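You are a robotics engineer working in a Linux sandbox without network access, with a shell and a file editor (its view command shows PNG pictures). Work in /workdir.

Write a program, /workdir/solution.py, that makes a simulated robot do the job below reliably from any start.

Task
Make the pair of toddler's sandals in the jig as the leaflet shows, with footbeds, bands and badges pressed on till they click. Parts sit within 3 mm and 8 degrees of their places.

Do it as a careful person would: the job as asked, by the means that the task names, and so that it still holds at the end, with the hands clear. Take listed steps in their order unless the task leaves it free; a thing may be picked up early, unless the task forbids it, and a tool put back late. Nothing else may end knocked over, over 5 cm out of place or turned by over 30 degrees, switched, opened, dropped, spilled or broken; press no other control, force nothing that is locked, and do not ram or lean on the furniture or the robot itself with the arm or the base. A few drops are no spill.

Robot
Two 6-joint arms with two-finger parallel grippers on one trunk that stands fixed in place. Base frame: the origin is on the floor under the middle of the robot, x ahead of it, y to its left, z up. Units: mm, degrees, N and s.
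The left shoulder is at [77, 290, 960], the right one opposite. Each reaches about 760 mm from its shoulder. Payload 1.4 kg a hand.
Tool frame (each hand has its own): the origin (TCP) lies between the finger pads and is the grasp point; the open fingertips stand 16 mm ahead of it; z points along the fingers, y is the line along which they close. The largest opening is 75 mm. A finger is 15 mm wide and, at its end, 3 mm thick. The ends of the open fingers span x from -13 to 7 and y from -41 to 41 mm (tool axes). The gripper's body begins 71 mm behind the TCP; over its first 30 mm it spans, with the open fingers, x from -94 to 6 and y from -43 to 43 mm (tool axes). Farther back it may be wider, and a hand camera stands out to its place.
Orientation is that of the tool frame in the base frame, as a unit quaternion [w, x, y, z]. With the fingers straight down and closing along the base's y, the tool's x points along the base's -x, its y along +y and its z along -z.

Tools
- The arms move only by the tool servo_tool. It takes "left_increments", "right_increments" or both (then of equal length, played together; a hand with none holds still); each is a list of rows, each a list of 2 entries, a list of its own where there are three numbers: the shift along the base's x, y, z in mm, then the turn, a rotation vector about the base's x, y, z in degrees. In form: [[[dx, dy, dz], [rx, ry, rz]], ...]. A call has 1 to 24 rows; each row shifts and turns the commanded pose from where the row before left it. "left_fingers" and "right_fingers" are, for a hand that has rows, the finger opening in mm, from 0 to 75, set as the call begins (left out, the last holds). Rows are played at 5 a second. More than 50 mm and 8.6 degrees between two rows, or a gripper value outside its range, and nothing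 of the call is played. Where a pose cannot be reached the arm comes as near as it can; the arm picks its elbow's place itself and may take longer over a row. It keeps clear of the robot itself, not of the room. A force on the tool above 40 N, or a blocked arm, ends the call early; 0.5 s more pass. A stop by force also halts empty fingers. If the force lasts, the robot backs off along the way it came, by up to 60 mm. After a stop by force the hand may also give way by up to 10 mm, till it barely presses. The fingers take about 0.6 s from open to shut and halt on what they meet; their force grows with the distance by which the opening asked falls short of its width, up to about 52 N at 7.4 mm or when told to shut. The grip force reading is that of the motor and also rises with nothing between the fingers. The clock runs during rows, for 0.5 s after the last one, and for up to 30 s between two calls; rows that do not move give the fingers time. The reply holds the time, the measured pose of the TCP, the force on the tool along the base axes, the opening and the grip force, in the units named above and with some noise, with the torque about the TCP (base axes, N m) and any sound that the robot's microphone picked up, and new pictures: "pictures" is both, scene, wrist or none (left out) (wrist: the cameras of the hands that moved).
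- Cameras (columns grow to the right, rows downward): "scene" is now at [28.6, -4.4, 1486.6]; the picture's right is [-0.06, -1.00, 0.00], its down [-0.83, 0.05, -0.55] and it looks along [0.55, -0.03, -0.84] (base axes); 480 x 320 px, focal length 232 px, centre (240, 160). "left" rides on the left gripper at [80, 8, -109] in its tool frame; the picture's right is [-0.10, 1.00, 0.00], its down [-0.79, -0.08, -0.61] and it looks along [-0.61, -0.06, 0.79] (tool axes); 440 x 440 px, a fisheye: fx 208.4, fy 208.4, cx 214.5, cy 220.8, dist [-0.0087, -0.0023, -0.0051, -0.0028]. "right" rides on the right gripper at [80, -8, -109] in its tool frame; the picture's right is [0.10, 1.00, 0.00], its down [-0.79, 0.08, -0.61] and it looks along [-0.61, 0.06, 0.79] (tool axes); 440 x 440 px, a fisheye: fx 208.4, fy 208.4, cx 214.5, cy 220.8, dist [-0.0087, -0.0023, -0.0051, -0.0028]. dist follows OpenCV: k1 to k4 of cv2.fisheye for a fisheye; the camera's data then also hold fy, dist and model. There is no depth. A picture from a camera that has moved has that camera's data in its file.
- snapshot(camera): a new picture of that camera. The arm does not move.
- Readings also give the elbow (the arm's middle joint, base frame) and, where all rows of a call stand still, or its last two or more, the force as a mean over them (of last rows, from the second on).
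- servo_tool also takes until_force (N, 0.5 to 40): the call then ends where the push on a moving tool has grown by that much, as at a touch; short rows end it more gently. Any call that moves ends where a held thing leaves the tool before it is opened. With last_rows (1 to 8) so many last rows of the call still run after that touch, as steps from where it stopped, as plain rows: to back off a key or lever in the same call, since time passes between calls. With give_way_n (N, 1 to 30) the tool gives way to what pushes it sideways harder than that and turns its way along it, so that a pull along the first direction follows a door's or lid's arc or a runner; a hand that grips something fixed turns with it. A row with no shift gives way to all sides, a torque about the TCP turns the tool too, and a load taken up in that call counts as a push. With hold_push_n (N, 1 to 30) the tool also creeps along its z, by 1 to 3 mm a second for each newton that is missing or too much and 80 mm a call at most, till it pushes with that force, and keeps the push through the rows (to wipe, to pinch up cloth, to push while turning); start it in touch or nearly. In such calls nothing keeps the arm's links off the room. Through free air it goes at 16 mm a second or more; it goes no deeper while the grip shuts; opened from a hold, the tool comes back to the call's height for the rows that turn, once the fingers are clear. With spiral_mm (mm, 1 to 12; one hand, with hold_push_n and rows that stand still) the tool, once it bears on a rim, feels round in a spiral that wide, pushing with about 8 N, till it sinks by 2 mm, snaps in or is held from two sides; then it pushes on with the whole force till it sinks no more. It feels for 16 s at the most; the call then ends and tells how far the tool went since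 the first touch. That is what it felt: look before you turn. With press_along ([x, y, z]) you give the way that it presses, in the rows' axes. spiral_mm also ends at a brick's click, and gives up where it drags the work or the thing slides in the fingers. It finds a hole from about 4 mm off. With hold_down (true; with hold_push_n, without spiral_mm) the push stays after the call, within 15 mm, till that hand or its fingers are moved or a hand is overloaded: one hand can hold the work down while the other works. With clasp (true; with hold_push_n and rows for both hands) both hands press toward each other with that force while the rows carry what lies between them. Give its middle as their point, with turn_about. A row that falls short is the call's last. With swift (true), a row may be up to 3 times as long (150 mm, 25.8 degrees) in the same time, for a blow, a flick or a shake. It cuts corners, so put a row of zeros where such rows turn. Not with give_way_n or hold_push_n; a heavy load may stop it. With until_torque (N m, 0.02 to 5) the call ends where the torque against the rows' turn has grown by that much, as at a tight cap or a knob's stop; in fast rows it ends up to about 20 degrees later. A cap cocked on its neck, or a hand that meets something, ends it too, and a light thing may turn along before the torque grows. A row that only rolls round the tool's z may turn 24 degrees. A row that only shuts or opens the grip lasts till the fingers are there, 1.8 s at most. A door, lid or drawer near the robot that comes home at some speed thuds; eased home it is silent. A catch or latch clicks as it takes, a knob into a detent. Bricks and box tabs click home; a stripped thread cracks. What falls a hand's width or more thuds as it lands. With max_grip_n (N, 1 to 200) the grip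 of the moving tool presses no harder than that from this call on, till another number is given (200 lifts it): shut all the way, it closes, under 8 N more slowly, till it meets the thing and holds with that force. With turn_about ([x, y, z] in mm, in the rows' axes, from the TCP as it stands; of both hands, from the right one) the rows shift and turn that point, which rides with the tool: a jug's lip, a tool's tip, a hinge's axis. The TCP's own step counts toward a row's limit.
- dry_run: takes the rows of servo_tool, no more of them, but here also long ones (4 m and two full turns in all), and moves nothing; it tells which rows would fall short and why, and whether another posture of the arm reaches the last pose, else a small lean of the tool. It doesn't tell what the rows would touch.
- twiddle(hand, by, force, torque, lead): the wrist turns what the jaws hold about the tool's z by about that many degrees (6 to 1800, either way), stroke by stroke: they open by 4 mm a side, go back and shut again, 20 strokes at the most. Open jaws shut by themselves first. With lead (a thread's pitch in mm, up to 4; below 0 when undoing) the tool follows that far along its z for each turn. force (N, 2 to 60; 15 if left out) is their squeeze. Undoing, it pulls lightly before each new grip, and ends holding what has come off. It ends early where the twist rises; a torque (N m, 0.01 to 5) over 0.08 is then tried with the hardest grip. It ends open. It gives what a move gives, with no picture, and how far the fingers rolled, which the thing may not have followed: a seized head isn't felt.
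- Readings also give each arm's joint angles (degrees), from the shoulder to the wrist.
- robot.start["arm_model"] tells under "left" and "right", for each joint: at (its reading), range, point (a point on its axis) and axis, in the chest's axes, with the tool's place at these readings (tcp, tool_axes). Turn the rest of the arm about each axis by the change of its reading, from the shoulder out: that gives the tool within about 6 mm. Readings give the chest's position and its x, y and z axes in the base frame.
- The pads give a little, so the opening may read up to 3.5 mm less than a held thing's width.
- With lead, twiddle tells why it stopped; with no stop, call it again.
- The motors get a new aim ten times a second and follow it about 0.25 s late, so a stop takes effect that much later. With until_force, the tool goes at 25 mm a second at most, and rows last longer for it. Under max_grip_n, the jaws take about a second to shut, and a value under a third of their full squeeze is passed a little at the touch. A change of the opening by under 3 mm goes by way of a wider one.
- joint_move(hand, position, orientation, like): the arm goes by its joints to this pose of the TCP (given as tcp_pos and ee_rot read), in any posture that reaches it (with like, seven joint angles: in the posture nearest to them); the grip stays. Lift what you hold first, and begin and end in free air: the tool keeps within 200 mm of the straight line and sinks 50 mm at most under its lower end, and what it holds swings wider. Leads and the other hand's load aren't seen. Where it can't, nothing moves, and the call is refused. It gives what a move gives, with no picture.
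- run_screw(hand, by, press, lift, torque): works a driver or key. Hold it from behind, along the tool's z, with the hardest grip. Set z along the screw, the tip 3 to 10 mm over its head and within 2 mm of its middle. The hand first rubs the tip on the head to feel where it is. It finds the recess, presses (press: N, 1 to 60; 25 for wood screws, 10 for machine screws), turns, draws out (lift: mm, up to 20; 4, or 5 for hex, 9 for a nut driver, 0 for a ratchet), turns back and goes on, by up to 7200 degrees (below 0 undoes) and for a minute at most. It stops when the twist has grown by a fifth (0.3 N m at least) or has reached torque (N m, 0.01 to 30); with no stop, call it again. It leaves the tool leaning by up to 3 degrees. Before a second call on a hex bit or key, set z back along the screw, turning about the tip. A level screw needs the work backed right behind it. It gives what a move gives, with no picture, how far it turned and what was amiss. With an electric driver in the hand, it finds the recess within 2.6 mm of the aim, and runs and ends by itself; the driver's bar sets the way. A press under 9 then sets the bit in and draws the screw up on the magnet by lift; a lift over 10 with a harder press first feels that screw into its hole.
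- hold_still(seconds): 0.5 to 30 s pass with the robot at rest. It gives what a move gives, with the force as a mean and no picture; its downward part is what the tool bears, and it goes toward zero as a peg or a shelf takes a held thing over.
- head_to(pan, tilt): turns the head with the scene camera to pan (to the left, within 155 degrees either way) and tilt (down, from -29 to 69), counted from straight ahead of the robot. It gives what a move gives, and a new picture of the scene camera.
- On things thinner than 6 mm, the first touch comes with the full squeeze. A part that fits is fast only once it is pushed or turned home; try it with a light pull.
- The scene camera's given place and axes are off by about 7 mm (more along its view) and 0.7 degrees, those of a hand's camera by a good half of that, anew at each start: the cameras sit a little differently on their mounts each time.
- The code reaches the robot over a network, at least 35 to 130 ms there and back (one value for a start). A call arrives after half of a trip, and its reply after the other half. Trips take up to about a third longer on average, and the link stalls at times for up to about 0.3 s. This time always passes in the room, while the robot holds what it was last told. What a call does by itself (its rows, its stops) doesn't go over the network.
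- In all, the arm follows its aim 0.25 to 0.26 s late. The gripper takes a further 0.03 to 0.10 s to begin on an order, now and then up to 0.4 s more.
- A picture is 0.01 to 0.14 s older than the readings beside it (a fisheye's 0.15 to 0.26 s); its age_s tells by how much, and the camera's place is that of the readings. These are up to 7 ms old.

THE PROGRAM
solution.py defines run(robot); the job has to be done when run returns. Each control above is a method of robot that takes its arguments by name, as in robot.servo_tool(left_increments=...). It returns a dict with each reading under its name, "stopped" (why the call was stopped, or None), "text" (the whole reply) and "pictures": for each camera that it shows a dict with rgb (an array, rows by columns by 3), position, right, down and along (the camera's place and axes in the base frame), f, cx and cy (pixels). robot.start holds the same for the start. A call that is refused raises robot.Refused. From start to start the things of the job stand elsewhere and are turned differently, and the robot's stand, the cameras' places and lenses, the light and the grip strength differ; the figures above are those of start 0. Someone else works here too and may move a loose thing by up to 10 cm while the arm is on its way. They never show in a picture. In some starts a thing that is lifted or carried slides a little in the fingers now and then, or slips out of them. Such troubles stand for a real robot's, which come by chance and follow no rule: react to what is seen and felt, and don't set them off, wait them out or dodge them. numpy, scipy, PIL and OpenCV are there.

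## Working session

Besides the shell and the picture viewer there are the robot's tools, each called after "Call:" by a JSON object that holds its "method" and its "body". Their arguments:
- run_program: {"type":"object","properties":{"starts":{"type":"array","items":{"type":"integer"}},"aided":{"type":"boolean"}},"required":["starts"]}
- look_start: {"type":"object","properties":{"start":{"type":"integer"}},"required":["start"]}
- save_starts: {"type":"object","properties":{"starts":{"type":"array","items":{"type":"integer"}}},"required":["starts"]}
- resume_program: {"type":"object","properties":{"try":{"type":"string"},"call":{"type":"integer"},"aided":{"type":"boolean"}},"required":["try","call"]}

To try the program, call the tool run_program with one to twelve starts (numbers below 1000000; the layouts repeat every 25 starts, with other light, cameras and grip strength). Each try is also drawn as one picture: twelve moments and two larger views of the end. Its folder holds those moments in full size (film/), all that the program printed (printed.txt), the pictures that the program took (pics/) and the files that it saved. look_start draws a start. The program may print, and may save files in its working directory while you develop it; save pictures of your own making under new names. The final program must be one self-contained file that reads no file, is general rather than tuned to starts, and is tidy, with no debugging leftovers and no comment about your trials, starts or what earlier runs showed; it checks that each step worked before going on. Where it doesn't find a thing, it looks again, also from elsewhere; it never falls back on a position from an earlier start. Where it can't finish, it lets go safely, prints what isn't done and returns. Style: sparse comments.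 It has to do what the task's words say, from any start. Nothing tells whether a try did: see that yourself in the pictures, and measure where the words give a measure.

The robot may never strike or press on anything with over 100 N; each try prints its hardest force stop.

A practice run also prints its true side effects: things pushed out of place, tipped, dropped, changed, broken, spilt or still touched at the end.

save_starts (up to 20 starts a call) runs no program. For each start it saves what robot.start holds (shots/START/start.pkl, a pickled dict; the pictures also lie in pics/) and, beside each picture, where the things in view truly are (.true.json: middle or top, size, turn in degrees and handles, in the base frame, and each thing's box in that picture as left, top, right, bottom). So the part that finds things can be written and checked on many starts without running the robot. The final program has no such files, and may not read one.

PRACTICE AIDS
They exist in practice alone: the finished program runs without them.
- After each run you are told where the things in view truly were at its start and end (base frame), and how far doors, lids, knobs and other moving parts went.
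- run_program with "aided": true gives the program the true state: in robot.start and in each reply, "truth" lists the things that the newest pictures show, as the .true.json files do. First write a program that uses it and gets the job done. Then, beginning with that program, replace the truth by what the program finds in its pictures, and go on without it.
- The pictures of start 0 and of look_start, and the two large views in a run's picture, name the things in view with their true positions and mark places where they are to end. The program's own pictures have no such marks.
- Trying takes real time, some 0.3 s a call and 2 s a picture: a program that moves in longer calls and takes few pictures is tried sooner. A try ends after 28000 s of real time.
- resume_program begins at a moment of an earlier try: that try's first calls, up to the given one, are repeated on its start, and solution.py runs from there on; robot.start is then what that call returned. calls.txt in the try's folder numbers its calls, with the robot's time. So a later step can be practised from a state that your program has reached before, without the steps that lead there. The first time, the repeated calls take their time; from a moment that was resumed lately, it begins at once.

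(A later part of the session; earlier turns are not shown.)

```bash
cd /workdir && cat src/a_geom.py src/b_models.py
```

```text
"""Assemble a pair of toddler's sandals in the jig.

The world frame is fixed to the jig. One Kalman filter holds the errors of both
arms and the poses of all parts; it is fed with model edges found in the hand
cameras' pictures. Lengths are in mm, angles in degrees, poses are 4x4 matrices.
"""
import copy
import functools
import itertools

import cv2
import numpy as np
from scipy import ndimage
from scipy.spatial import ConvexHull
from scipy.spatial.transform import Rotation

TABLE = 740.0
EYE = np.eye(4)
UP = np.array([0.0, 0.0, 1.0])


class Trouble(Exception):
    """A step did not work; the caller may try again."""


# ---------------------------------------------------------------- geometry

def pose(shift=(0, 0, 0), turn=(0, 0, 0)):
    T = np.eye(4)
    T[:3, :3] = cv2.Rodrigues(np.radians(np.array(turn, float)))[0]
    T[:3, 3] = shift
    return T


def at(x, y, z, yaw=0.0):
    return pose((x, y, z), (0, 0, yaw))


def from_axes(x, y, z, origin=(0, 0, 0)):
    u, _, v = np.linalg.svd(np.array([x, y, z], float).T)
    T = pose(origin)
    T[:3, :3] = u @ v
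    return T


def inv(T):
    M = np.eye(4)
    M[:3, :3] = T[:3, :3].T
    M[:3, 3] = -T[:3, 3] @ T[:3, :3]
    return M


def put(T, points):
    return np.asarray(points) @ T[:3, :3].T + T[:3, 3]


def nudge(T, step):
    """Shift by step[:3] and turn about the own origin by step[3:], in the parent's axes."""
    M = pose(turn=step[3:]) @ T
    M[:3, 3] = T[:3, 3] + step[:3]
    return M


def lifted(T, height):
    return at(0, 0, height) @ T


def gap(A, B):
    """The nudge that takes A to B."""
    turn = Rotation.from_matrix(B[:3, :3] @ A[:3, :3].T).as_rotvec()
    return np.r_[B[:3, 3] - A[:3, 3], np.degrees(turn)]


def size(v):
    return np.sqrt(np.sum(np.square(v), axis=-1))


def unit(v):
    return v / (size(v)[..., None] + 1e-12)


def dot(a, b):
    return np.sum(a * b, axis=-1)


def ramp(x, low, high):
    return np.clip((x - low) / (high - low), 0, 1)


def wrap(angle, period=360):
    return (angle + period / 2) % period - period / 2


def heading(T):
    return np.degrees(np.arctan2(T[1, 0], T[0, 0]))


def hand_pose(point, yaw, lean, roll=0.0):
    """Fingers down, camera behind; lean tips the fingers forward about their closing axis."""
    return at(*point, yaw) @ pose(turn=(0, -lean, 0)) @ pose(turn=(roll, 0, 0)) @ pose(turn=(0, 180, 0))


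# ---------------------------------------------------------------- kinematics

JOINT_RANGE = np.array([[-148, 173], [-88, 118], [2, 175], [-88, 88], [2, 178], [-118, 118]])
LINK_MASS = np.array([1.4, 1.0, 0.45, 0.4, 0.8])
FLIP = pose(turn=(0, 180, 0))


def chain(q, side):
    """Frames of the six joints and of the tool; side is 1 (left) or -1 (right)."""
    links = (((60, 300 * side, 960), (0, 0, -side * q[0])), ((20, 0, 0), (0, q[1], 0)),
             ((0, 0, 264), (0, q[2] - 90, 0)), ((245, 0, 60), (0, q[3] - 90, 0)),
             ((0, 0, -74), (side * (q[4] - 90), 0, 0)), ((0, 0, 0), (0, 0, side * q[5])),
             ((-44, 0, -166.3), (0, 180, 0)))
    return list(itertools.accumulate((pose(*link) for link in links), np.matmul))


def joints_for(T, side):
    """Joint angles for a tool pose, and the distance from shoulder to wrist (516 at most)."""
    w = put(T, (-44, 0, -166.3)) - (60, 300 * side, 960)
    azimuth = np.arctan2(w[1], w[0])
    M = at(0, 0, 0, -np.degrees(azimuth)) @ T @ FLIP
    tilt, pitch = np.arcsin(np.clip(-M[1, 2], -1, 1)), np.arctan2(M[0, 2], M[2, 2])
    out, up = np.hypot(w[0], w[1]) - 20 + 74 * np.sin(pitch), w[2] + 74 * np.cos(pitch)
    span, fore = np.hypot(out, up), np.hypot(245, 60)
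    bend = np.arccos(np.clip((span ** 2 - 264 ** 2 - fore ** 2) / (2 * 264 * fore), -1, 1))
    q2 = np.arctan2(out, up) - np.arctan2(fore * np.sin(bend), 264 + fore * np.cos(bend))
    q3 = bend + np.arctan2(60, 245)
    q = [-side * azimuth, q2, q3, pitch - q2 - q3 + np.pi, side * tilt + np.pi / 2,
         side * np.arctan2(M[1, 0], M[1, 1])]
    return np.degrees(q), span


def joint_axes(frames, side):
    return np.array([sign * T[:3, k] for T, k, sign in zip(frames, (2, 1, 1, 1, 0, 2), (-side, 1, 1, 1, side, side))])


def weight_torques(q, side):
    frames = chain(q, side)
    p, axes = np.array([T[:3, 3] for T in frames]), joint_axes(frames, side)
    centres = np.vstack([(p[1:4] + p[2:5]) / 2, p[4], put(frames[6], (-40, 0, -100))])
    return np.array([0.0] + [-0.00981 * LINK_MASS[j - 1:] @ np.cross(axes[j], centres[j - 1:] - p[j])[:, 2]
                             for j in range(1, 6)])


# ---------------------------------------------------------------- shapes

CONTOUR, CREASE, MARK = range(3)


def circle(x, y, radius, count=28):
    a = np.arange(count) * 2 * np.pi / count
    return np.c_[x + radius * np.cos(a), y + radius * np.sin(a)]


def box(x, y, length, width):
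    return np.array([[-1, -1], [1, -1], [1, 1], [-1, 1]]) * (length / 2, width / 2) + (x, y)


def mirrored(outline, side):
    return outline if side > 0 else (outline * (1, -1))[::-1]


def outward(outline):
    along = unit(np.roll(outline, -1, axis=0) - outline)
    return np.c_[along[:, 1], -along[:, 0]]


def widened(outline, by):
    after = outward(outline)
    before = np.roll(after, 1, axis=0)
    return outline + by * (before + after) / (1 + dot(before, after))[:, None]


def spread(a, b, step):
    count = max(1, round(size(b - a) / step))
    return a + (b - a) * (np.arange(count)[:, None] + 0.5) / count


def edge_samples(a, b, face, other_face, role, step):
    """Rows of point, direction, the normals of the two faces that meet there, role and length."""
    points = spread(a, b, step)
    rest = np.r_[unit(b - a), face, other_face, role, size(b - a) / len(points)]
    return np.c_[points, np.tile(rest, (len(points), 1))]


def ring_samples(outline, z, face, role, step):
    corners = np.c_[outline, np.full(len(outline), z)]
    return [edge_samples(a, b, face, np.r_[n, 0], role, step)
            for a, b, n in zip(corners, np.roll(corners, -1, axis=0), outward(outline))]


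class Prism:
    """Counter-clockwise outlines (holes clockwise) drawn out from low to high along a frame's z."""
    GRID = 4

    def __init__(self, outlines, low, high, frame=EYE):
        self.outlines, self.frame = [np.array(o, float) for o in outlines], frame
        flat = np.vstack(self.outlines)
        self.low, self.high = np.r_[flat.min(axis=0), low], np.r_[flat.max(axis=0), high]
        self.corners = put(frame, [(*p, z) for p in flat for z in (low, high)])
        self.grid = np.zeros(np.int32((self.high - self.low)[1::-1] * self.GRID + 2), np.uint8)
        cv2.fillPoly(self.grid, [np.int32((o - self.low[:2]) * self.GRID * 16) for o in self.outlines], 1, shift=4)

    def samples(self, step, top_only=False):
        rows = []
        for outline in self.outlines:
            rows += ring_samples(outline, self.high[2], UP, CREASE if top_only else CONTOUR, step)
            if not top_only:
                rows += ring_samples(outline, self.low[2], -UP, CONTOUR, step)
                normals = np.c_[outward(outline), np.zeros(len(outline))]
                rows += [edge_samples(np.r_[p, self.low[2]], np.r_[p, self.high[2]], a, b, CONTOUR, step)
                         for p, a, b in zip(outline, np.roll(normals, 1, axis=0), normals)]
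        rows = np.vstack(rows)
        rows[:, :12] = (rows[:, :12].reshape(-1, 4, 3) @ self.frame[:3, :3].T).reshape(-1, 12)
        rows[:, :3] += self.frame[:3, 3]
        return rows

    def blocks(self, T, eye, rays, limit):
        """Which of the stretches eye + rays * (0..limit) pass through the prism of a thing at T."""
        M = inv(T @ self.frame)
        start, rays = put(M, eye), rays @ M[:3, :3].T + 1e-9
        a, b = (self.low - start) / rays, (self.high - start) / rays
        enter = np.maximum(np.minimum(a, b).max(axis=1), 0)
        leave = np.minimum(np.maximum(a, b).min(axis=1), limit)
        hit = enter < leave
        t = np.linspace(enter[hit], leave[hit], 20)[..., None]
        cell = np.int32((start[:2] + t * rays[hit, :2] - self.low[:2]) * self.GRID + 0.5)
        hit[hit] = self.grid[cell[..., 1], cell[..., 0]].any(axis=0)
        return hit


class Shape:
    """A solid made of prisms. Its origin is at its bottom, and its x points to the toes once assembled."""

    def __init__(self, colour, prisms, period=360, step=1.5, marks=(), top_only=False, floor=0.0):
        self.colour, self.prisms, self.period, self.floor = colour, prisms, period, floor
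        self.corners = np.vstack([p.corners for p in prisms])
        low, high = self.corners.min(axis=0), self.corners.max(axis=0)
        self.middle, self.height = (low + high) / 2, high[2]
        self.radius = size(self.corners - self.middle).max()
        self.planes = np.unique(ConvexHull(self.corners).equations.round(3), axis=0)
        rows = [p.samples(step, top_only) for p in prisms]
        for mark in marks:
            rows += ring_samples(mark[::-1], self.height, UP, MARK, 1.5)
        self.samples = np.vstack(rows)

    def blocks(self, T, eye, rays, limit=np.inf):
        return np.any([p.blocks(T, eye, rays, limit) for p in self.prisms], axis=0)

    def distance(self, T, points):
        """Roughly how far the nearest of the points is from the hull."""
        return (put(inv(T), points) @ self.planes[:, :3].T + self.planes[:, 3]).max(axis=1).min()

    def twins(self):
        """The turns that leave the shape as it is."""
        return [at(0, 0, 0, yaw) for yaw in range(0, 360, self.period or 15)]


PLATE_HEIGHT, RIM_HEIGHT, SOLE_HEIGHT, BED_HEIGHT, TAB = 10.8, 6.3, 17.0, 13.0, 10.0
SEAT_X, SEAT_Y = 7.3, 62.1
MODULE_X, SQUEAKER_X, CUSHION_X, LOW_X, HIGH_X = 29.8, -16.1, -62.0, 27.9, -16.1
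FOOT = cv2.convexHull(np.float32(np.vstack(
    [circle(-65, 0, 28.05, 48), circle(27.9, 0.2, 38.8, 60), circle(54.6, -10.85, 25.15, 44)])))[:, 0].astype(float)
RIM = np.array([(-93.9, 0), (-91.3, -11.8), (-84.5, -21.3), (-74.8, -27.2), (-9, -39.95), (40.6, -39.85),
                (63.9, -35.1), (73.3, -29.2), (78.8, -21), (80.8, -11.5), (79.2, -1.3), (66.4, 18.2), (57.4, 27.6),
                (46.4, 35.4), (40.2, 37.9), (28.4, 40.1), (-8.6, 40.1), (-74.8, 27.1), (-84.5, 21.2), (-91.3, 11.7)])
POCKETS = [box(MODULE_X, 0, 23.5, 31.4), circle(SQUEAKER_X, 0, 8.65), circle(CUSHION_X, 0, 13.7)]
SLOTS = [box(x, side * y, 21, 4.8) for x, y in ((LOW_X, 30.95), (HIGH_X, 26.5)) for side in (1, -1)]
ACROSS = from_axes((0, 1, 0), (0, 0, 1), (1, 0, 0))
LENGTHWISE = from_axes((0, 0, 1), (1, 0, 0), (0, 1, 0))


def foot_shape(colour, height, marks, side):
    return Shape(colour, [Prism([mirrored(FOOT, side)], 0, height)], step=3, marks=marks, top_only=True)


def band_shape(colour, span, height):
    def arch(half, top, rise=25, power=2.8):
        a = np.linspace(0, np.pi, 21)
        return np.c_[half * np.sign(np.cos(a)) * np.abs(np.cos(a)) ** (2 / power),
                     top - rise + rise * np.abs(np.sin(a)) ** (2 / power)]
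    outer, inner = span / 2, span / 2 - 6
    profile = np.vstack([(outer, TAB), arch(outer, height), (-outer, TAB),
                         (-inner, TAB), arch(inner, height - 5, 20)[::-1], (inner, TAB)])
    tabs = [Prism([box(0, side * (outer - 3.5), 19.6, 3.4)], 0, TAB) for side in (1, -1)]
    return Shape(colour, [Prism([profile], -14, 14, ACROSS)] + tabs, period=180)


def badge_shape(colour, lobes, outer, inner):
    a = np.arange(2 * lobes) * np.pi / lobes
    outline = np.c_[np.cos(a), np.sin(a)] * np.tile((outer, inner), lobes)[:, None]
    return Shape(colour, [Prism([outline], 8, 13), Prism([circle(0, 0, 4.5, 16)], 0, 8)], step=1, floor=11)


def rim_shape(side):
    return Shape('rim', [Prism([mirrored(widened(RIM, 6.25), side), mirrored(RIM, side)[::-1]], 0, RIM_HEIGHT)], step=3)


def gripper_shape(width):
    back = np.array([(0, 17), (2.5, 16), (7, -2), (9.5, -20), (19, -38), (27, -48), (27, -60), (0, -60)])[::-1]
    blade = [(17, -6.5), (0, -20.5), (-27, -45), (-60, -80), (-60, 7), (17, 7)][::-1]
    prisms = [Prism([box(-40, 0, 108, 130)], -200, -48)]
    for side in (1, -1):
        prisms.append(Prism([mirrored((back + (width / 2, 0))[:, ::-1], side)[::-1, ::-1]], 2, 7.5, ACROSS))
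        prisms.append(Prism([blade], side * (width / 2 + 1.5) - 1, side * (width / 2 + 1.5) + 1, LENGTHWISE))
    return prisms


def lattice(*spans):
    return np.array(list(itertools.product(*(np.linspace(*span) for span in spans))))


@functools.cache
def hand_points(width):
    """Points on the fingers, the gripper's body, the wrist and the camera, in the tool's frame."""
    rows = ((16.5, -9, 3), (8, -14, 5), (-2, -23, 7), (-14, -34, 9), (-26, -46, 13), (-38, -60, 19), (-50, -85, 27))
    finger = np.array([(x, width / 2 + y, z) for z, far, thick in rows for x, y in
                       [(x, 0) for x in np.linspace(far, 7, 5)] + [(7, thick), (0, thick), (far, 3)]])
    return np.vstack([finger, finger * (1, -1, 1), lattice((-94, 6, 6), (-45, 45, 5), (-100, -65, 2)),
                      lattice((-80, -8, 3), (-38, 38, 3), (-200, -130, 3)), lattice((66, 96, 3), (-24, 24, 4), (-124, -96, 3))])


PLATE = Shape('wood', [Prism([box(0, 0, 216.7, 239.9)], 0, PLATE_HEIGHT)], period=180, step=4)
HOLDER = Shape('grey', [Prism([box(0, 0, 34, 110)], 0, 19)])
LEAFLET = Shape('white', [Prism([[(0, -97), (265, 38), (265, 45), (0, 97)]], -210, 210, LENGTHWISE)], step=50)
MODULE = Shape('green', [Prism([box(0, 0, 22, 30)], 0, 16)], period=180, step=1)
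SQUEAKER = Shape('yellow', [Prism([circle(0, 0, 8)], 0, 16)], period=0, step=1)
CUSHION = Shape('red', [Prism([circle(0, 0, 13, 36)], 0, 16)], period=0, step=1)

# The outline of a finger as its camera sees it, from the pad's far edge round the tip to its back.
FINGER = np.array([(-43.9, 1.98, -27), (-19.7, 0.37, 0), (-5.85, 0.41, 16.43), (4.38, 0.4, 16.27),
                   (6.55, 2.33, 15.31), (4.4, 6.74, -2), (7.34, 9.17, -20), (5.78, 18.71, -38)])
MOUNT = {1: from_axes((-0.0974, 0.9952, 0.0002), (-0.7871, -0.0769, -0.6121), (-0.6091, -0.0598, 0.7908),
                      (80.11, 7.82, -108.79)),
         -1: from_axes((0.097, 0.9953, 0.0001), (-0.7871, 0.0768, -0.612), (-0.6092, 0.0593, 0.7908),
                       (80.07, -7.85, -110.04))}
```

```bash
cd /workdir && cat src/c_vision.py
```

```text
# ---------------------------------------------------------------- pictures

# hue, its half width, least and greatest saturation
COLOURS = {'teal': (150, 13, 0.13, 1), 'green': (106, 22, 0.1, 1), 'blue': (197, 12.5, 0.1, 1),
           'purple': (238, 24, 0.09, 1), 'red': (-36, 16, 0.14, 1), 'orange': (-8, 10, 0.25, 1),
           'yellow': (23, 11, 0.15, 1), 'wood': (3, 14, 0.06, 0.42), 'table': (178, 22, 0.03, 0.22)}


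def sample(image, pixels):
    grid = np.float32(pixels).reshape(-1, pixels.shape[-2], 2)
    values = cv2.remap(image, grid[..., 0], grid[..., 1], cv2.INTER_LINEAR)
    return values.reshape(pixels.shape[:-1] + image.shape[2:])


class View:
    """A picture with its lens, its colours balanced on a known grey."""

    def __init__(self, picture, grey):
        self.focal = np.array([picture['f'], picture.get('fy', picture['f'])])
        self.centre = np.array([picture['cx'], picture['cy']])
        self.dist = picture.get('dist')
        self.T = from_axes(picture['right'], picture['down'], picture['along'], picture['position'])
        self.image = cv2.GaussianBlur(np.float32(picture['rgb'] * grey.mean() / grey), (0, 0), 0.6)
        r, g, b = cv2.GaussianBlur(self.image, (0, 0), 0.6).transpose(2, 0, 1)
        warm, green = (r - b) / (r + g + b + 15), (2 * g - r - b) / (r + g + b + 15) / 1.73
        self.hue, self.saturation = np.degrees(np.arctan2(green, warm)), np.hypot(warm, green)
        self.light = self.image[..., 1]
        self.maps = {}
        table = self.light[self.like('table') > 0.9]
        self.level = np.percentile(table, 65) if len(table) > 2000 else 105.0

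    def like(self, colour):
        """How much each pixel looks like a colour, from 0 to 1."""
        if colour not in self.maps:
            if colour == 'white':
                like = ramp(self.image.min(axis=2) / self.level, 1.0, 1.35) * ramp(self.saturation, 0.1, 0.06)
            elif colour == 'rim':
                like = ramp(self.image[..., 0] / self.level, 1.5, 1.0) * ramp(self.saturation, 0.16, 0.09)
            elif colour == 'dark':
                like = ramp(self.image.max(axis=2) / self.level, 1.15, 0.85) * ramp(self.saturation, 0.11, 0.05)
            else:
                hue, width, low, high = COLOURS[colour]
                like = (ramp(np.abs(wrap(self.hue - hue)), width + 3, width - 3) * ramp(self.light, 8, 20)
                        * ramp(self.saturation, 0.75 * low, 1.25 * low) * ramp(self.saturation, 1.1 * high, 0.9 * high))
            self.maps[colour] = np.float32(like)
        return self.maps[colour]

    def stretch(self, angle):
        return 1 + angle ** 2 * np.polyval(self.dist[::-1], np.minimum(angle, 1.4) ** 2)

    def project(self, points):
        X = put(inv(self.T), points)
        off = size(X[..., :2]) + 1e-9
        angle = np.arctan2(off, X[..., 2])
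        return X[..., :2] * (angle * self.stretch(angle) / off)[..., None] * self.focal + self.centre

    def rays(self, pixels):
        m = (np.asarray(pixels, float) - self.centre) / self.focal
        if self.dist is None:
            return unit(np.concatenate([m, np.ones_like(m[..., :1])], axis=-1)) @ self.T[:3, :3].T
        angle = size(m)
        for _ in range(5):
            angle = size(m) / self.stretch(angle)
        X = np.concatenate([unit(m) * np.sin(angle)[..., None], np.cos(angle)[..., None]], axis=-1)
        return X @ self.T[:3, :3].T

    def on_level(self, pixels, z):
        rays = self.rays(pixels)
        return self.T[:3, 3] + rays * ((z - self.T[2, 3]) / np.minimum(rays[..., 2], -1e-3))[..., None]

    def shows(self, pixels, margin=8):
        inside = np.all((pixels > margin) & (pixels < np.array(self.light.shape[::-1]) - 1 - margin), axis=-1)
        return inside if self.dist is None else inside & (size(pixels - self.centre) < 226 - margin)

    def blobs(self, colour, fill):
        mask = cv2.morphologyEx(np.uint8(self.like(colour) > 0.5), cv2.MORPH_CLOSE, np.ones((3, 3)))
        count, labels, stats, _ = cv2.connectedComponentsWithStats(mask)
        for k in range(1, count):
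            if stats[k, cv2.CC_STAT_AREA] >= 12:
                blob = labels == k
                yield ndimage.binary_fill_holes(blob) if fill else blob

    def normals(self, points, directions, outward_hint):
        pixels = self.project(points)
        along = unit(self.project(points + 0.05 * directions) - pixels)
        normals = np.c_[-along[:, 1], along[:, 0]]
        return pixels, normals * np.sign(dot(normals, self.project(points + 0.05 * outward_hint) - pixels))[:, None]

    def seek_edges(self, pixels, normals, reach, colour, by_shade):
        """Along each normal, the nearest clear step from the colour to another (or from light to dark)."""
        t = np.arange(-reach - 3, reach + 3.01, 0.5)
        line = pixels[:, None] + normals[:, None] * t[:, None]
        side = np.c_[-normals[:, 1], normals[:, 0]][:, None]
        rgb = sum(sample(self.image, line + k * side) for k in (-1, 0, 1)) / 3
        like = sum(sample(self.like(colour), line + k * side) for k in (-1, 0, 1)) / 3
        step = size(rgb[:, 8:-4] - rgb[:, 4:-8])
        inner, outer = rgb[:, 2:-10, 1], rgb[:, 10:-2, 1]
        shade = ramp((inner - outer) / (inner + 5), 0, 0.16) * like[:, 1:-11]
        fits = np.where(by_shade[:, None], shade, like[:, 1:-11] - like[:, 11:-1])
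        if colour == 'wood':
            fits *= sample(self.like('table'), line)[:, 12:]
        peak = np.zeros(step.shape, bool)
        peak[:, 1:-1] = (step[:, 1:-1] >= step[:, :-2]) & (step[:, 1:-1] > step[:, 2:])
        score = np.where(peak & (fits > 0.3), fits * np.sqrt(step) * np.exp(-0.5 * (t[6:-6] / reach) ** 2), 0)
        rows, best = np.arange(len(pixels)), np.clip(score.argmax(axis=1), 1, step.shape[1] - 2)
        a, b, c = (step[rows, best + k] for k in (-1, 0, 1))
        return t[6:-6][best] + 0.25 * (a - c) / np.minimum(a - 2 * b + c, -1e-6), score[rows, best] > 0


def hidden(eye, rays, limit, solids):
    mask = np.zeros(len(rays), bool)
    for solid, T in solids:
        mask |= solid.blocks(T, eye, rays, limit)
    return mask


def visible_edges(view, shape, T, solids):
    """Edge samples of a shape at T that the view shows clear of the other solids."""
    eye, rows = put(inv(T), view.T[:3, 3]), shape.samples
    rays = rows[:, :3] - eye
    top, wall = dot(rows[:, 6:9], rays) < 0, dot(rows[:, 9:12], rays) < 0
    wall_pixels = -dot(rows[:, 9:12], rays) * shape.height * view.focal[0] / dot(rays, rays)
    inner = top & ((rows[:, 12] == MARK) | ((rows[:, 12] == CREASE) & (wall_pixels > 4)))
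    keep = inner | ((top != wall) & (rows[:, 12] != MARK))
    rows, rays, inner = rows[keep], rays[keep], inner[keep]
    out = unit(np.cross(rows[:, 3:6], rays))
    out *= np.sign(dot(out, rows[:, 9:12] + rows[:, 6:9] * ~inner[:, None]))[:, None]
    R, eye = T[:3, :3].T, view.T[:3, 3]
    points, rays, out, directions = put(T, rows[:, :3]), rays @ R, out @ R, rows[:, 3:6] @ R
    pixel = size(rays) / view.focal[0]
    aside = out * pixel[:, None]
    keep = view.shows(view.project(points)) & (size(rays) < np.where((rows[:, 12] == MARK) | (shape.colour == 'rim'), 230, 520))
    keep &= inner | ~(shape.blocks(T, eye, rays + 1.2 * aside) | shape.blocks(T, eye, rays + 3 * aside))
    for k in (-3, 3):
        keep[keep] = ~hidden(eye, (rays + k * aside)[keep], 0.97, solids)
    length = rows[:, 13] * size(np.cross(directions, unit(rays))) / pixel
    weight = np.minimum(length / 2.5, 1) * np.where(rows[:, 12] == MARK, 0.3, 1)
    return rows[keep, :3], rows[keep, 3:6], out[keep] @ R.T, inner[keep], weight[keep]


def finger_edges(width):
    rows = []
    for a, b in zip(FINGER, FINGER[1:]):
        for side in (1, -1):
            ends = (np.array([a, b]) + (0, width / 2, 0)) * (1, side, 1)
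            middle = np.array([0, side * (width / 2 + 5), -22])
            rows += [np.r_[p, unit(ends[1] - ends[0]), unit(p - middle)] for p in spread(*ends, 2.5)]
    rows = np.array(rows)
    return rows[:, :3], rows[:, 3:6], rows[:, 6:], np.zeros(len(rows), bool), np.ones(len(rows))


def climb(score, start, moves, steps):
    """Pattern search for the highest score."""
    best, p = score(start), start
    for step in steps:
        for move in np.vstack([np.diag(moves), -np.diag(moves)]) * step:
            trial = score(p + move)
            if trial > best:
                best, p = trial, p + move
    return best, p


def overlap(a, b):
    return (a & b).sum() / max((a | b).sum(), 1)


def match_blob(view, blob, shape, attitude, floor, solids):
    """Best overlap of a colour blob with a shape that rests on a level, and the pose that gives it."""
    x, y, w, h = cv2.boundingRect(np.uint8(blob))
    pad, stride = max(w, h) // 2 + 4, max(1, max(w, h) // 26)
    grid = np.mgrid[x - pad:x + w + pad:stride, y - pad:y + h + pad:stride].reshape(2, -1).T
    grid, eye = grid[view.shows(grid, 2)], view.T[:3, 3]
    grid = grid[~hidden(eye, view.rays(grid), np.inf, solids)]
    rays, seen = view.rays(grid), blob[grid[:, 1], grid[:, 0]]
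    if seen.sum() < 8:
        return 0.0, EYE
    base = pose(-put(attitude, shape.middle)) @ attitude
    level = floor - put(base, shape.corners)[:, 2].min()
    period = shape.period if attitude is EYE else 360

    def placed(p):
        return at(p[0], p[1], level, p[2]) @ base

    def centre(mask):
        return view.on_level(grid[mask].mean(axis=0), level)[:2]

    def score(p):
        return overlap(shape.blocks(placed(p), eye, rays), seen)

    guesses = [np.r_[centre(seen), yaw] for yaw in range(0, max(period, 1), 15)]
    for p in guesses * 2:
        mask = shape.blocks(placed(p), eye, rays)
        if mask.any():
            p[:2] += centre(seen) - centre(mask)
    moves = (shape.radius / 80 + 0.2, shape.radius / 80 + 0.2, bool(period))
    best, p = max((climb(score, p, moves, (4, 4, 4, 2, 2, 1, 1)) for p in sorted(guesses, key=score)[-2:]),
                  key=lambda item: item[0])
    return best, placed(p)


# ---------------------------------------------------------------- estimation

class Belief:
    """Mean and covariance of all unknowns."""

    def __init__(self):
        self.x, self.P = np.zeros(0), np.zeros((0, 0))

    def add(self, sigma, mean=0.0):
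        cells = np.arange(len(sigma)) + len(self.x)
        self.x, self.P = np.pad(self.x, (0, len(sigma))), np.pad(self.P, (0, len(sigma)))
        self.reset(cells, sigma, mean)
        return cells

    def reset(self, cells, sigma, mean=0.0):
        self.fade(cells, 0.0, sigma)
        self.x[cells] = mean

    def fade(self, cells, keep, sigma):
        """Let the cells drift towards fresh noise of that size."""
        self.x[cells] *= keep
        self.P[cells] *= keep
        self.P[:, cells] *= keep
        self.loosen(cells, np.multiply(sigma, np.sqrt(1 - keep ** 2)))

    def loosen(self, cells, sigma):
        self.P[cells, cells] += np.square(sigma)

    def twists(self, function, cells):
        """Derivative of a pose by the cells, as twists (turn, shift) about the world's origin."""
        back, J = inv(function(self.x)), np.zeros((6, len(self.x)))
        for cell in cells:
            x = self.x.copy()
            x[cell] += 1e-4
            D = function(x) @ back
            J[:, cell] = np.r_[D[2, 1], D[0, 2], D[1, 0], D[:3, 3]] / 1e-4
        return J


class Part:
    """A thing with a pose in the world or, while held, in a hand."""

    def __init__(self, belief, name, shape, T=None):
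        self.belief, self.name, self.shape, self.base = belief, name, shape, T
        self.cells = belief.add(np.zeros(6))
        self.holder = None
        self.done = False

    def locate(self, T, sigma, holder=None):
        self.base, self.holder = T, holder
        self.belief.reset(self.cells, sigma)

    def local(self, x=None):
        return nudge(self.base, (self.belief.x if x is None else x)[self.cells])

    def pose(self, x=None):
        return self.holder.tool(x) @ self.local(x) if self.holder else self.local(x)

    def centre(self):
        return put(self.pose(), self.shape.middle)

    def twists(self):
        return self.belief.twists(self.pose, np.r_[self.cells, self.holder.cells] if self.holder else self.cells)


def edge_terms(view, colour, T, edges, reach):
    """Information about a thing's twist from its edges, and the share of them found in place."""
    points, directions, out, by_shade, weight = edges
    if len(points) < 4:
        return np.zeros((6, 6)), np.zeros(6), None
    points = put(T, points)
    pixels, normals = view.normals(points, directions @ T[:3, :3].T, out @ T[:3, :3].T)
    offset, found = view.seek_edges(pixels, normals, reach, colour, by_shade)
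    slope = np.stack([dot(view.project(points + 0.01 * e) - pixels, normals) / 0.01 for e in np.eye(3)], axis=1)
    # The last two unknowns take up how much blur widens outlines and shaded edges.
    A = np.c_[np.cross(points, slope), slope, ~by_shade, by_shade]
    trust = weight * found / (1 + (offset / max(0.6, reach / 4)) ** 2) / (0.3 + 0.08 * reach) ** 2
    trust /= (1 + (size(points - view.T[:3, 3]) / 260) ** 4) * (6 if colour == 'rim' else 1)
    H, b = A.T @ (A * trust[:, None]), A.T @ (trust * offset)
    share = H[:6, 6:] @ np.linalg.inv(H[6:, 6:] + np.diag([30.0, 10.0]))
    agree = weight @ (found & (np.abs(offset) < 1.3)) / weight.sum() if weight.sum() > 5 else None
    return H[:6, :6] - share @ H[6:, :6], b[:6] - share @ b[6:], agree
```

```bash
cd /workdir && cat src/d_arm.py
```

```text
# ---------------------------------------------------------------- arms

STILL = np.zeros(6)
PLAY = 0.165
BODY_PATCH = np.s_[375:425, 190:250]
LOCAL_ERROR = (0.9, 0.9, 0.9, 0.2, 0.2, 0.2)


class Arm:
    """One arm: its readings, the model of where its tool truly is, and its moves."""

    def __init__(self, robot, belief, name):
        self.robot, self.belief, self.name = robot, belief, name
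        self.side = 1 if name == 'left' else -1
        self.pivot = EYE
        self.stand = belief.add((15, 15, 15, 1.2, 1.2, 2))
        self.zero = belief.add([2.2] * 6)
        self.sag = belief.add((0, 0.03, 0.03, 0.4, 0.4, 0), (0, 0.04, 0.04, 0.7, 0.7, 0))
        self.slack = belief.add([0.03], PLAY)
        self.local = belief.add(LOCAL_ERROR)
        self.mount = belief.add((3.1, 1.6, 3.7, 0.3, 0.3, 0.3))
        self.cells = np.r_[self.stand, self.zero, self.sag, self.slack, self.local]
        self.reading = self.aim = self.held = None
        self.trail = 0.0
        self.grey = 3 * robot.start['pictures'][name]['rgb'][BODY_PATCH].mean(axis=(0, 1))
        self.read(robot.start)

    def read(self, reply):
        w, x, y, z = reply[self.name + '_ee_rot']
        T = pose(reply[self.name + '_tcp_pos'], np.degrees(Rotation.from_quat([x, y, z, w]).as_rotvec()))
        q = joints_for(T, self.side)[0]
        if self.reading is None:
            self.aim = T
        else:
            moved = gap(self.reading, T)
            self.belief.fade(self.local, np.exp(-size(moved[:3]) / 300 - size(moved[3:]) / 60 - 0.01), LOCAL_ERROR)
            # The first joint has play: the link trails its motor.
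            self.trail = np.clip(self.trail - (q[0] - self.q[0]) / PLAY, -1, 1)
        self.reply, self.reading, self.q = reply, T, q
        self.load = weight_torques(q, self.side)
        self.force = np.array(reply[self.name + '_force'])
        self.width = reply[self.name + '_width']

    def world(self, x):
        return nudge(self.pivot, x[self.stand]) @ inv(self.pivot)

    def tool(self, x=None):
        x = self.belief.x if x is None else x
        q = self.q + x[self.zero] + x[self.sag] * self.load
        q[:1] += x[self.slack] * self.trail
        return nudge(self.world(x) @ chain(q, self.side)[-1], x[self.local])

    def camera(self, x=None):
        x = self.belief.x if x is None else x
        return self.tool(x) @ nudge(MOUNT[self.side], x[self.mount])

    def joints(self, T):
        """The joint readings at which the tool truly is at T, and the span of the arm there."""
        x = self.belief.x
        q, span = joints_for(inv(self.world(x)) @ T, self.side)
        return q - x[self.zero] - x[self.sag] * weight_torques(q, self.side), span

    def reaches(self, T, margin=4.0):
        q, span = joints_for(inv(self.world(self.belief.x)) @ T, self.side)
        q = q - self.belief.x[self.zero]
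        return span < 514 - margin and np.all((q > JOINT_RANGE[:, 0] + margin) & (q < JOINT_RANGE[:, 1] - margin))

    def doubt(self, T):
        """How much a picture taken at T would tell about the arm's errors."""
        other = copy.copy(self)
        other.q = self.joints(T)[0]
        other.load = weight_torques(other.q, self.side)
        J = self.belief.twists(other.camera, np.r_[self.stand, self.zero, self.sag, self.mount])
        J = np.vstack([J[:3] * 280, J[3:] + np.cross(J[:3].T, T[:3, 3]).T])
        return np.linalg.slogdet(np.eye(6) + J @ self.belief.P @ J.T)[1]

    def command(self, T):
        return chain(self.joints(T)[0], self.side)[-1]

    def play(self, rows, width=None, **options):
        """Play rows of shifts and turns; returns why the robot stopped them, or None."""
        if width is not None:
            options[self.name + '_fingers'] = float(np.clip(width, 0, 75))
        for k in range(0, len(rows), 24):
            start, chunk = self.aim, rows[k:k + 24]
            options[self.name + '_increments'] = [[row[:3].tolist(), row[3:].tolist()] for row in chunk]
            reply = self.robot.servo_tool(**options)
            for row in chunk:
                self.aim = nudge(self.aim, row)
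            self.read(reply)
            if 'as far along as the tool got' in reply['text']:
                way = gap(start, self.aim)
                self.aim = nudge(start, way * dot(gap(start, self.reading)[:3], way[:3]) / (dot(way[:3], way[:3]) + 1e-9))
            elif 'now the measured' in reply['text'] or 'out of reach' in reply['text']:
                self.aim = self.reading
            if reply['stopped']:
                return reply['stopped']
        return None

    def shift(self, step, pace=25.0, rest=2, **options):
        step = np.r_[step, np.zeros(6 - len(step))]
        count = int(max(size(step[:3]) / pace, size(step[3:]) / 7)) + 1
        return self.play([step / count] * count + [STILL] * rest, **options)

    def step_to(self, T):
        """The change of the command that brings the tool to T, play and the command's lead included."""
        now, goal = self.joints(self.tool())[0], self.joints(T)[0]
        if abs(goal[0] - now[0]) > 0.03:
            goal[0] += self.belief.x[self.slack][0] * (self.trail + np.sign(goal[0] - now[0]))
        return gap(chain(now, self.side)[-1], chain(goal, self.side)[-1])

    def move(self, T, **options):
        return self.shift(self.step_to(T), **options)

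    def settle(self, T, within=0.5, tries=8, point=(0, 0, 0)):
        """Creep until a point that rides on the tool is where it would be with the tool at T."""
        for k in range(tries + 1):
            miss = put(T, point) - put(self.tool(), point)
            turn = gap(self.tool(), T)[3:]
            if k == tries or max(size(miss[:2]), abs(miss[2]) / 1.7, size(turn) / 1.2) < within:
                return size(miss[:2])
            if self.move(T):
                raise Trouble(f'the {self.name} arm met something')

    def travel(self, T, height, **options):
        """Up to that height, across in joint space, and down to T."""
        goal = self.command(T)
        floor = height + goal[2, 3] - T[2, 3]
        ends = [lifted(P, max(floor - P[2, 3], 0)) for P in (self.aim, goal)]
        first, last = (joints_for(P, self.side)[0] for P in ends)
        count = int(max(np.abs(last - first).max() / 5, size(gap(*ends)[:3]) / 30)) + 1
        across = [chain(first + (last - first) * k / count, self.side)[-1] for k in range(1, count)]
        path = [self.aim, ends[0], ends[0]] + [lifted(P, max(floor - P[2, 3], 0)) for P in across] + [ends[1], ends[1], goal]
        rows = []
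        for A, B in zip(path, path[1:]):
            step = gap(A, B)
            count = int(max(size(step[:3]) / 40, size(step[3:]) / 8.4)) + 1
            rows += [step / count] * count
        stopped = self.play(rows + [STILL] * 2, **options)
        if stopped:
            raise Trouble(f'the {self.name} arm was stopped on its way: {stopped}')

    def snapshot(self):
        picture = self.robot.snapshot(camera=self.name)['pictures'][self.name]
        self.grey += picture['rgb'][BODY_PATCH].mean(axis=(0, 1))
        view = View(picture, self.grey)
        view.T = self.camera()
        return view

    def solids(self):
        T = self.tool()
        return [(prism, T) for prism in gripper_shape(self.width)]


def track(arm, view, parts, others=(), reaches=(6, 4, 3, 2, 2), fingers=False):
    """Fit the parts' edges to the view and update the belief. Returns the share found for each."""
    belief = arm.belief
    prior, P = belief.x.copy(), belief.P
    camera = belief.twists(arm.camera, np.r_[arm.cells, arm.mount])
    items = [(part.shape.colour, part.pose, part.twists() - camera) for part in parts]
    if fingers:
        items.append(('dark', arm.tool, belief.twists(arm.tool, arm.cells) - camera))
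    gripper = gripper_shape(arm.width)
    for k, reach in enumerate(reaches):
        view.T = arm.camera()
        if k % 2 == 0:
            solids = {p: (p.shape, p.pose()) for p in (*parts, *others) if p.shape is not PLATE}
            hand = [(prism, arm.tool()) for prism in gripper]
            edges = [visible_edges(view, part.shape, part.pose(), hand + [s for p, s in solids.items() if p is not part])
                     for part in parts] + [finger_edges(arm.width)] * fingers
        H, b, shares = np.zeros_like(P), np.zeros_like(prior), []
        for (colour, where, J), found in zip(items, edges):
            info, pull, share = edge_terms(view, colour, where(), found, reach)
            H += J.T @ info @ J
            b += J.T @ pull
            shares.append(share)
        after = np.linalg.solve(np.eye(len(P)) + P @ H, P)
        belief.x = prior + after @ (b + H @ (belief.x - prior))
    belief.P = (after + after.T) / 2
    view.T = arm.camera()
    return dict(zip(parts, shares))
```

```bash
cd /workdir && cat src/e_job.py; cat dbg.py; cat solution.py; cat build.py
```

```text
# ---------------------------------------------------------------- the parts list

PINCH = np.array([-2.5, 0, 11.5])
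TIP = 16.5
LEANS = (12, 20, 4, 28, 34, 40, 45)
HOVER = 25.0


class Piece(Part):
    """A part of the sandals: where it belongs on its support, and how it is held.

    entry is how far above its seat it first meets the support. grips holds, for each way to take
    it, the place along x, the turn of the hand and the width; tips is the height of the fingertips.
    """

    def __init__(self, belief, name, shape, support, seat, entry, grips, tips, clicks=False):
        super().__init__(belief, name, shape)
        self.support, self.seat, self.entry = support, seat, entry
        self.grips, self.tips, self.clicks = grips, tips, clicks
        self.score = 0.0

    def goal(self):
        return self.support.pose() @ self.seat

    def grasps(self):
        """Poses of the tool in the piece's frame, each with the width and the lean."""
        for lean, (x, yaw, width) in itertools.product(LEANS, self.grips):
            G = hand_pose((x, 0, 0), yaw, lean) @ pose(-PINCH)
            G[2, 3] = self.tips + TIP
            yield G, width, lean


def parts_list(belief, jig):
    """The pieces in the leaflet's order."""
    steps = [[] for _ in range(6)]
    for side, word, low, high, badge in ((1, 'left', 'orange', 'teal', ('star', 'yellow', 5, 11, 5.5)),
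                                         (-1, 'right', 'teal', 'orange', ('flower', 'purple', 6, 11, 8.5))):
        def add(step, name, *details, **options):
            steps[step].append(Piece(belief, f'{word} {name}', *details, **options))
            steps[step][-1].side = side
            return steps[step][-1]

        waist = [(-30, 0, 64.5), (-30, 180, 64.5)]
        sole = add(0, 'sole', foot_shape('white', SOLE_HEIGHT, POCKETS, side), jig,
                   at(SEAT_X, side * SEAT_Y, PLATE_HEIGHT), RIM_HEIGHT, waist, 8.0)
        add(1, 'light module', MODULE, sole, at(MODULE_X, 0, 3), 14, [(0, 0, 30), (0, 90, 22)], 7.0)
        add(1, 'squeaker', SQUEAKER, sole, at(SQUEAKER_X, 0, 3), 14, [(0, 0, 16)], 7.0)
        add(1, 'heel cushion', CUSHION, sole, at(CUSHION_X, 0, 3), 14, [(0, 0, 26)], 7.0)
        bed = add(2, 'footbed', foot_shape('blue', BED_HEIGHT, SLOTS, side), sole, at(0, 0, SOLE_HEIGHT), 8,
                  waist, 3.0, clicks=True)
        add(3, 'low band', band_shape(low, 69, 45), bed, at(LOW_X, 0, BED_HEIGHT - TAB), TAB,
            [(0, 0, 69)], TAB + 5, clicks=True)
        band = add(4, 'high band', band_shape(high, 60, 57), bed, at(HIGH_X, 0, BED_HEIGHT - TAB), TAB,
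                   [(0, 0, 60)], TAB + 12, clicks=True)
        add(5, f'{badge[0]} badge', badge_shape(*badge[1:]), band, at(0, 0, 57 - 8), 8,
            [(0, 0, 20), (0, 180, 20)], 9.0, clicks=True)
    return [piece for step in steps for piece in step]


# ---------------------------------------------------------------- the bench

WALL = 540.0
SAFE = TABLE + 150


class Bench:
    """What is known about the jig and the things around it, and the looking that tells it."""

    def __init__(self, robot):
        self.robot, self.belief = robot, Belief()
        self.arms = [Arm(robot, self.belief, name) for name in ('left', 'right')]
        self.pieces, self.fixed, self.obstacles = [], [], []
        self.busy = None

    def park(self, arm):
        arm.travel(hand_pose((250, arm.side * 300, 1020), 0, 5), 950, width=75)

    def use(self, arm):
        """Get the other arm out of the way."""
        if self.busy not in (None, arm):
            self.park(self.busy)
        self.busy = arm

    def find_jig(self):
        for pan in (None, 0, 25, -25):
            reply = self.robot.snapshot(camera='scene') if pan is None else self.robot.head_to(pan=pan, tilt=58)
            rgb = reply['pictures']['scene']['rgb'] + 1.0
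            view = View(reply['pictures']['scene'], np.median(rgb / rgb.sum(axis=2, keepdims=True), axis=(0, 1)))
            score, T = self.match_plate(view, [])
            if score > 0.7:
                return self.set_jig(T, view)
        raise Trouble('the jig is not in sight')

    def match_plate(self, view, solids):
        found = [match_blob(view, blob, PLATE, EYE, TABLE, solids) for blob in view.blobs('wood', True) if blob.sum() > 600]
        score, T = max(found, key=lambda item: item[0], default=(0, EYE))
        return score, at(*T[:3, 3], wrap(heading(T), 180))

    def set_jig(self, T, view):
        self.jig = T
        self.fixed = [Part(self.belief, 'jig', PLATE, T)]
        self.fixed += [Part(self.belief, 'rim', rim_shape(side), T @ at(SEAT_X, side * SEAT_Y, PLATE_HEIGHT))
                       for side in (1, -1)]
        self.pieces = parts_list(self.belief, self.fixed[0])
        for arm in self.arms:
            arm.pivot = T
        # The leaflet's stand is what hides the bench behind the jig.
        grid = np.mgrid[0:view.light.shape[1]:2, 0:view.light.shape[0]:2].reshape(2, -1).T
        x, y = put(inv(T), view.on_level(grid, TABLE))[:, :2].T
        grid = grid[(x > 120) & (x < 340) & (np.abs(y) < 330)]
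        rays, seen = view.rays(grid), view.like('table')[grid[:, 1], grid[:, 0]] < 0.5
        p = climb(lambda p: overlap(LEAFLET.blocks(T @ at(p[0], p[1], 0, p[2]), view.T[:3, 3], rays), seen),
                  np.array([255.0, 0, 0]), (2, 3, 0.6), (4,) * 7 + (2, 2, 2, 1, 1, 1))[1]
        self.leaflet = T @ at(p[0], p[1], 0, p[2])

    def viewpoint(self, arm, point, distance, swing, lean, roll=0.0):
        """A tool pose whose camera has the point in clear view, below the fingers."""
        azimuth = np.degrees(np.arctan2(point[1] - 300 * arm.side, point[0] - 60))
        return hand_pose(point, azimuth + swing, lean, roll) @ pose(np.array([0.24, 0, -0.97]) * distance - (80, 0, -109))

    def calibrate(self, arm):
        """Learn the camera's mount from the fingers and the arm's errors from views of the jig."""
        self.use(arm)
        centre = put(self.jig, (-10, 0, PLATE_HEIGHT))
        views = [self.viewpoint(arm, centre, *choice) for choice in itertools.product(
            (280, 240), (0, -35, 35, -70, 70), (5, 15, 25, 35, 45), (0, -12, 12))]
        views = [T for T in views if arm.reaches(T, 10) and T[2, 3] > TABLE + 115 and self.room(T, 75) > 40]
        for k in range(6):
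            T = views[0] if k == 0 else max(views, key=lambda T: arm.doubt(T) - 8 * T[2, 2])
            arm.travel(T, SAFE)
            view = arm.snapshot()
            if k < 2:
                track(arm, view, [], reaches=(12, 10, 8, 6, 4, 3, 2, 2), fingers=True)
            if k == 0:
                score, T = self.match_plate(view, arm.solids())
                if score > 0.6:
                    self.belief.x[arm.stand] += gap(T, self.jig)
            track(arm, view, self.fixed[:1], self.fixed, reaches=(24, 18, 12, 8, 6, 4, 3, 2))
            track(arm, view, self.fixed[1:], fingers=k > 1)

    def known(self):
        return [piece for piece in self.pieces if piece.base is not None]

    def room(self, T, width, ignore=()):
        """How far a hand at T keeps from the wall, the leaflet, the bench and the things on it."""
        points = put(T, hand_points(round(width)))
        gaps = [WALL - put(inv(self.jig), points)[:, 1].max(), LEAFLET.distance(self.leaflet, points) - 6,
                points[hand_points(round(width))[:, 2] < -30, 2].min() - TABLE]
        for shape, where in [(p.shape, p.pose()) for p in self.known() + self.fixed[:1] if p not in ignore] + self.obstacles:
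            if size(where[:2, 3] - T[:2, 3]) < 260:
                gaps.append(shape.distance(where, points))
        return min(gaps)

    def look_at(self, point, distance, arm=None):
        """Bring a camera to where it sees the point well; returns that arm and the view."""
        near = sorted(self.arms, key=lambda a: abs(point[1] - 300 * a.side) - 150 * (a is self.busy))
        for arm in [arm] if arm else near:
            for farther, lean, swing in itertools.product((0, 50, 110), (8, 16, 24, 32, 40, 48), (0, -25, 25, -50, 50)):
                T = self.viewpoint(arm, point, distance + farther, swing, lean)
                if arm.reaches(T, 8) and T[2, 3] > TABLE + 75 and self.room(T, 75) > 20:
                    self.use(arm)
                    arm.travel(T, SAFE, width=75)
                    return arm, arm.snapshot()
        raise Trouble('no camera gets a view of that place')

    def on_bench(self, point):
        x, y, _ = put(inv(self.jig), point)
        return -260 < x < 300 and -535 < y < 530 and LEAFLET.distance(self.leaflet, [point]) > -5

    def sightings(self, arm, view, shapes, near=None, within=np.inf):
        """Score, shape and pose for each blob in the view that may be one of the shapes."""
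        found, solids = [], arm.solids()
        for colour in {shape.colour for shape in shapes}:
            for blob in view.blobs(colour, colour not in ('teal', 'orange')):
                pixel = np.argwhere(blob).mean(axis=0)[::-1]
                point = view.on_level(pixel, TABLE + 15)
                area = blob.sum() * (size(point - view.T[:3, 3]) / view.focal[0]) ** 2
                if not self.on_bench(point) or (near is not None and size(point[:2] - near[:2]) > within):
                    continue
                for shape in shapes:
                    if shape.colour == colour and 0.2 < area / shape.radius ** 2 < 5:
                        score, T = match_blob(view, blob, shape, EYE, TABLE + shape.floor, solids)
                        if score > 0.5:
                            found.append((score, shape, T))
        return found

    def survey(self, wanted):
        """Look over the whole bench and give each wanted piece the blob that fits it best."""
        found = []
        for y, x in ((380, -130), (380, 110), (170, 110), (130, -130), (-130, -130), (-170, 110), (-390, 110), (-390, -130)):
            arm, view = self.look_at(put(self.jig, (x, y, 0)), 300)
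            for score, shape, T in self.sightings(arm, view, {piece.shape for piece in wanted}):
                pixels = view.project(put(T, shape.corners))
                shown = np.mean(view.shows(pixels) & ~hidden(view.T[:3, 3], view.rays(pixels), np.inf, arm.solids()))
                found.append((score, shape, T, shown ** 3 / size(T[:3, 3] - view.T[:3, 3]) ** 2))
        places = []
        for item in sorted(found, key=lambda item: -item[3] * item[0] ** 6):
            same = [p for p in places if p[0][1].colour == item[1].colour
                    and size(put(p[0][2], p[0][1].middle) - put(item[2], item[1].middle)) < 12 + 0.4 * item[1].radius]
            same[0].append(item) if same else places.append([item])
        offers = []
        for k, place in enumerate(places):
            for piece in wanted:
                items = [item for item in place if item[1] is piece.shape]
                if items:
                    score = np.average([item[0] for item in items], weights=[item[3] + 1e-12 for item in items])
                    T = items[0][2]
                    offers.append((score + 2e-5 * piece.side * put(inv(self.jig), T[:3, 3])[1], k, piece, T))
        taken = set()
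        for score, k, piece, T in sorted(offers, key=lambda offer: -offer[0]):
            if not {k, piece} & taken:
                taken |= {k, piece}
                self.sight(piece, T, score)

    def sight(self, piece, T, score):
        piece.locate(T, (6, 6, 0.2, 0.1, 0.1, 8 * bool(piece.shape.period)))
        piece.score = score
import sys,pickle,time
sys.path.insert(0,'/workdir')
import core
from core import *
from PIL import Image
np.set_printoptions(precision=2,suppress=True,linewidth=190)
def tile(ims,cols,out='/workdir/v/a.png'):
    h=max(i.shape[0] for i in ims);w=max(i.shape[1] for i in ims)
    W=np.zeros((h*((len(ims)+cols-1)//cols),w*min(cols,len(ims)),3),np.uint8)
    for k,i in enumerate(ims): W[(k//cols)*h:(k//cols)*h+i.shape[0],(k%cols)*w:(k%cols)*w+i.shape[1]]=i
    Image.fromarray(W).save(out)
def overlay(arm,view,parts,k=2,fingers=False,others=()):
    im=cv2.resize(np.uint8(np.clip(view.image,0,255)),None,fx=k,fy=k,interpolation=cv2.INTER_CUBIC)
    E=[(p.shape.colour,p.pose(),visible_edges(view,p.shape,p.pose(),arm.solids()+[(o.shape,o.pose()) for o in (*parts,*others) if o is not p and o.name!='jig'])) for p in parts]
    if fingers:E.append(('dark',arm.tool(),finger_edges(arm.width)))
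    for c,T,(P,D,O,S,W) in E:
        if len(P)<2:continue
        uv,n=view.normals(put(T,P),D@T[:3,:3].T,O@T[:3,:3].T);d,f=view.seek_edges(uv,n,2,c,S)
        for u,nn,dd,ff in zip(uv,n,d,f):
            a=((u+.5)*k-.5)*8
            cv2.circle(im,tuple(np.int32(a)),7,(0,255,0) if ff else (255,0,255),-1,cv2.LINE_AA,3)
            if ff and abs(dd)>.35:cv2.line(im,tuple(np.int32(a)),tuple(np.int32(a+nn*dd*k*8*3)),(255,0,0),1,cv2.LINE_AA,3)
    return im[::-1,::-1]
class Fake:
    def __init__(s,start):s.start=start
    def snapshot(s,camera):return s.start
class Logged:
    """wraps the robot, keeps every call"""
    def __init__(s,r):s.r=r;s.start=r.start;s.Refused=r.Refused;s.log=[('start',{},r.start)]
    def __getattr__(s,n):
        def f(**k):
            o=getattr(s.r,n)(**k);s.log.append((n,k,o))
            ex=[l for l in o['text'].split('\n') if not l.startswith(('left_','right_','time_s','chest','head pan','left joints allow','right joints allow','pictures','stops so'))]
            if ex and n!='snapshot':print('   #',len(s.log)-1,*[e[:170] for e in ex])
            return o
        return f
    def save(s):pickle.dump(s.log,open('log.pkl','wb'))
def truth_of(o):
    return {(t['name'],tuple(t['centre'])):t for t in o.get('truth',[])}
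def report(B,start):
    sys.path.insert(0,'/workdir');from tab import things
    T=things(start%25);b=[t['centre'] for t in T if 'star' in t['name']][0];J=at(b[0]+176,b[1]+30.6,740)
    for p in B.pieces:
        if p.base is None:print(p.name,'NOT FOUND');continue
        M=J@inv(B.jig)@p.pose();c=put(M,p.shape.middle);key=p.name.split()[-1]
        C=[t for t in T if key in t['name'] and (key!='band' or p.shape.colour in t['name'] and p.name.split()[1] in t['name']) and (key not in('sole','footbed') or p.name.split()[0] in t['name']) and (key!='badge' or p.name.split()[1] in t['name'])]
        if not C:print(p.name,c,'no truth');continue
        t=min(C,key=lambda t:size(c-t['centre']));print(f'{p.name:20s} {p.score:.2f}',c-t['centre'],round(wrap(heading(M)-t['yaw']-90,p.shape.period or 1),1))
class Replay:
    def __init__(s,L):s.L=L;s.start=L[0][2];s.i=0;s.Refused=RuntimeError
    def __getattr__(s,n):
        def f(**k):
            s.i+=1
            if s.i>=len(s.L):raise EOFError
            assert s.L[s.i][0]==n,(s.i,n,s.L[s.i][0]);return s.L[s.i][2]
        return f
import sys; sys.path.insert(0,'/workdir')
from dbg import *
def run(robot):
    r=Logged(robot)
    try:
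        B=Bench(r)
        for a in B.arms:B.park(a)
        B.find_jig();print(B.jig[:3,3],heading(B.jig),(inv(B.jig)@B.leaflet)[:3,3],heading(B.leaflet))
        for a in B.arms[::-1]:
            B.calibrate(a)
            x=B.belief.x;print(a.name,x[a.stand],x[a.zero],x[a.sag],x[a.mount])
        t=time.time();B.survey(B.pieces);print('survey',time.time()-t)
        for p in B.pieces:print(p.name,p.score,None if p.base is None else p.centre())
        # close views of bands and badges
        for p in B.pieces:
            if p.base is not None and ('band' in p.name and p.side>0 or 'badge' in p.name):
                c=p.centre();a=B.arms[0]
                V=[B.viewpoint(a,c,d,s,l) for d,l in ((165,5),(170,40)) for s in (-80,-40,0,40,80)]
                for T in V:
                    if a.reaches(T,6) and B.room(T,75)>12:
                        B.use(a);a.travel(T,TABLE+110);a.snapshot();r.log[-1][2]['tag']=p.name
        B.park(B.busy)
    finally:r.save()
import glob
open('/workdir/core.py','w').write(''.join(open(f).read() for f in sorted(glob.glob('/workdir/src/*.py'))))
```

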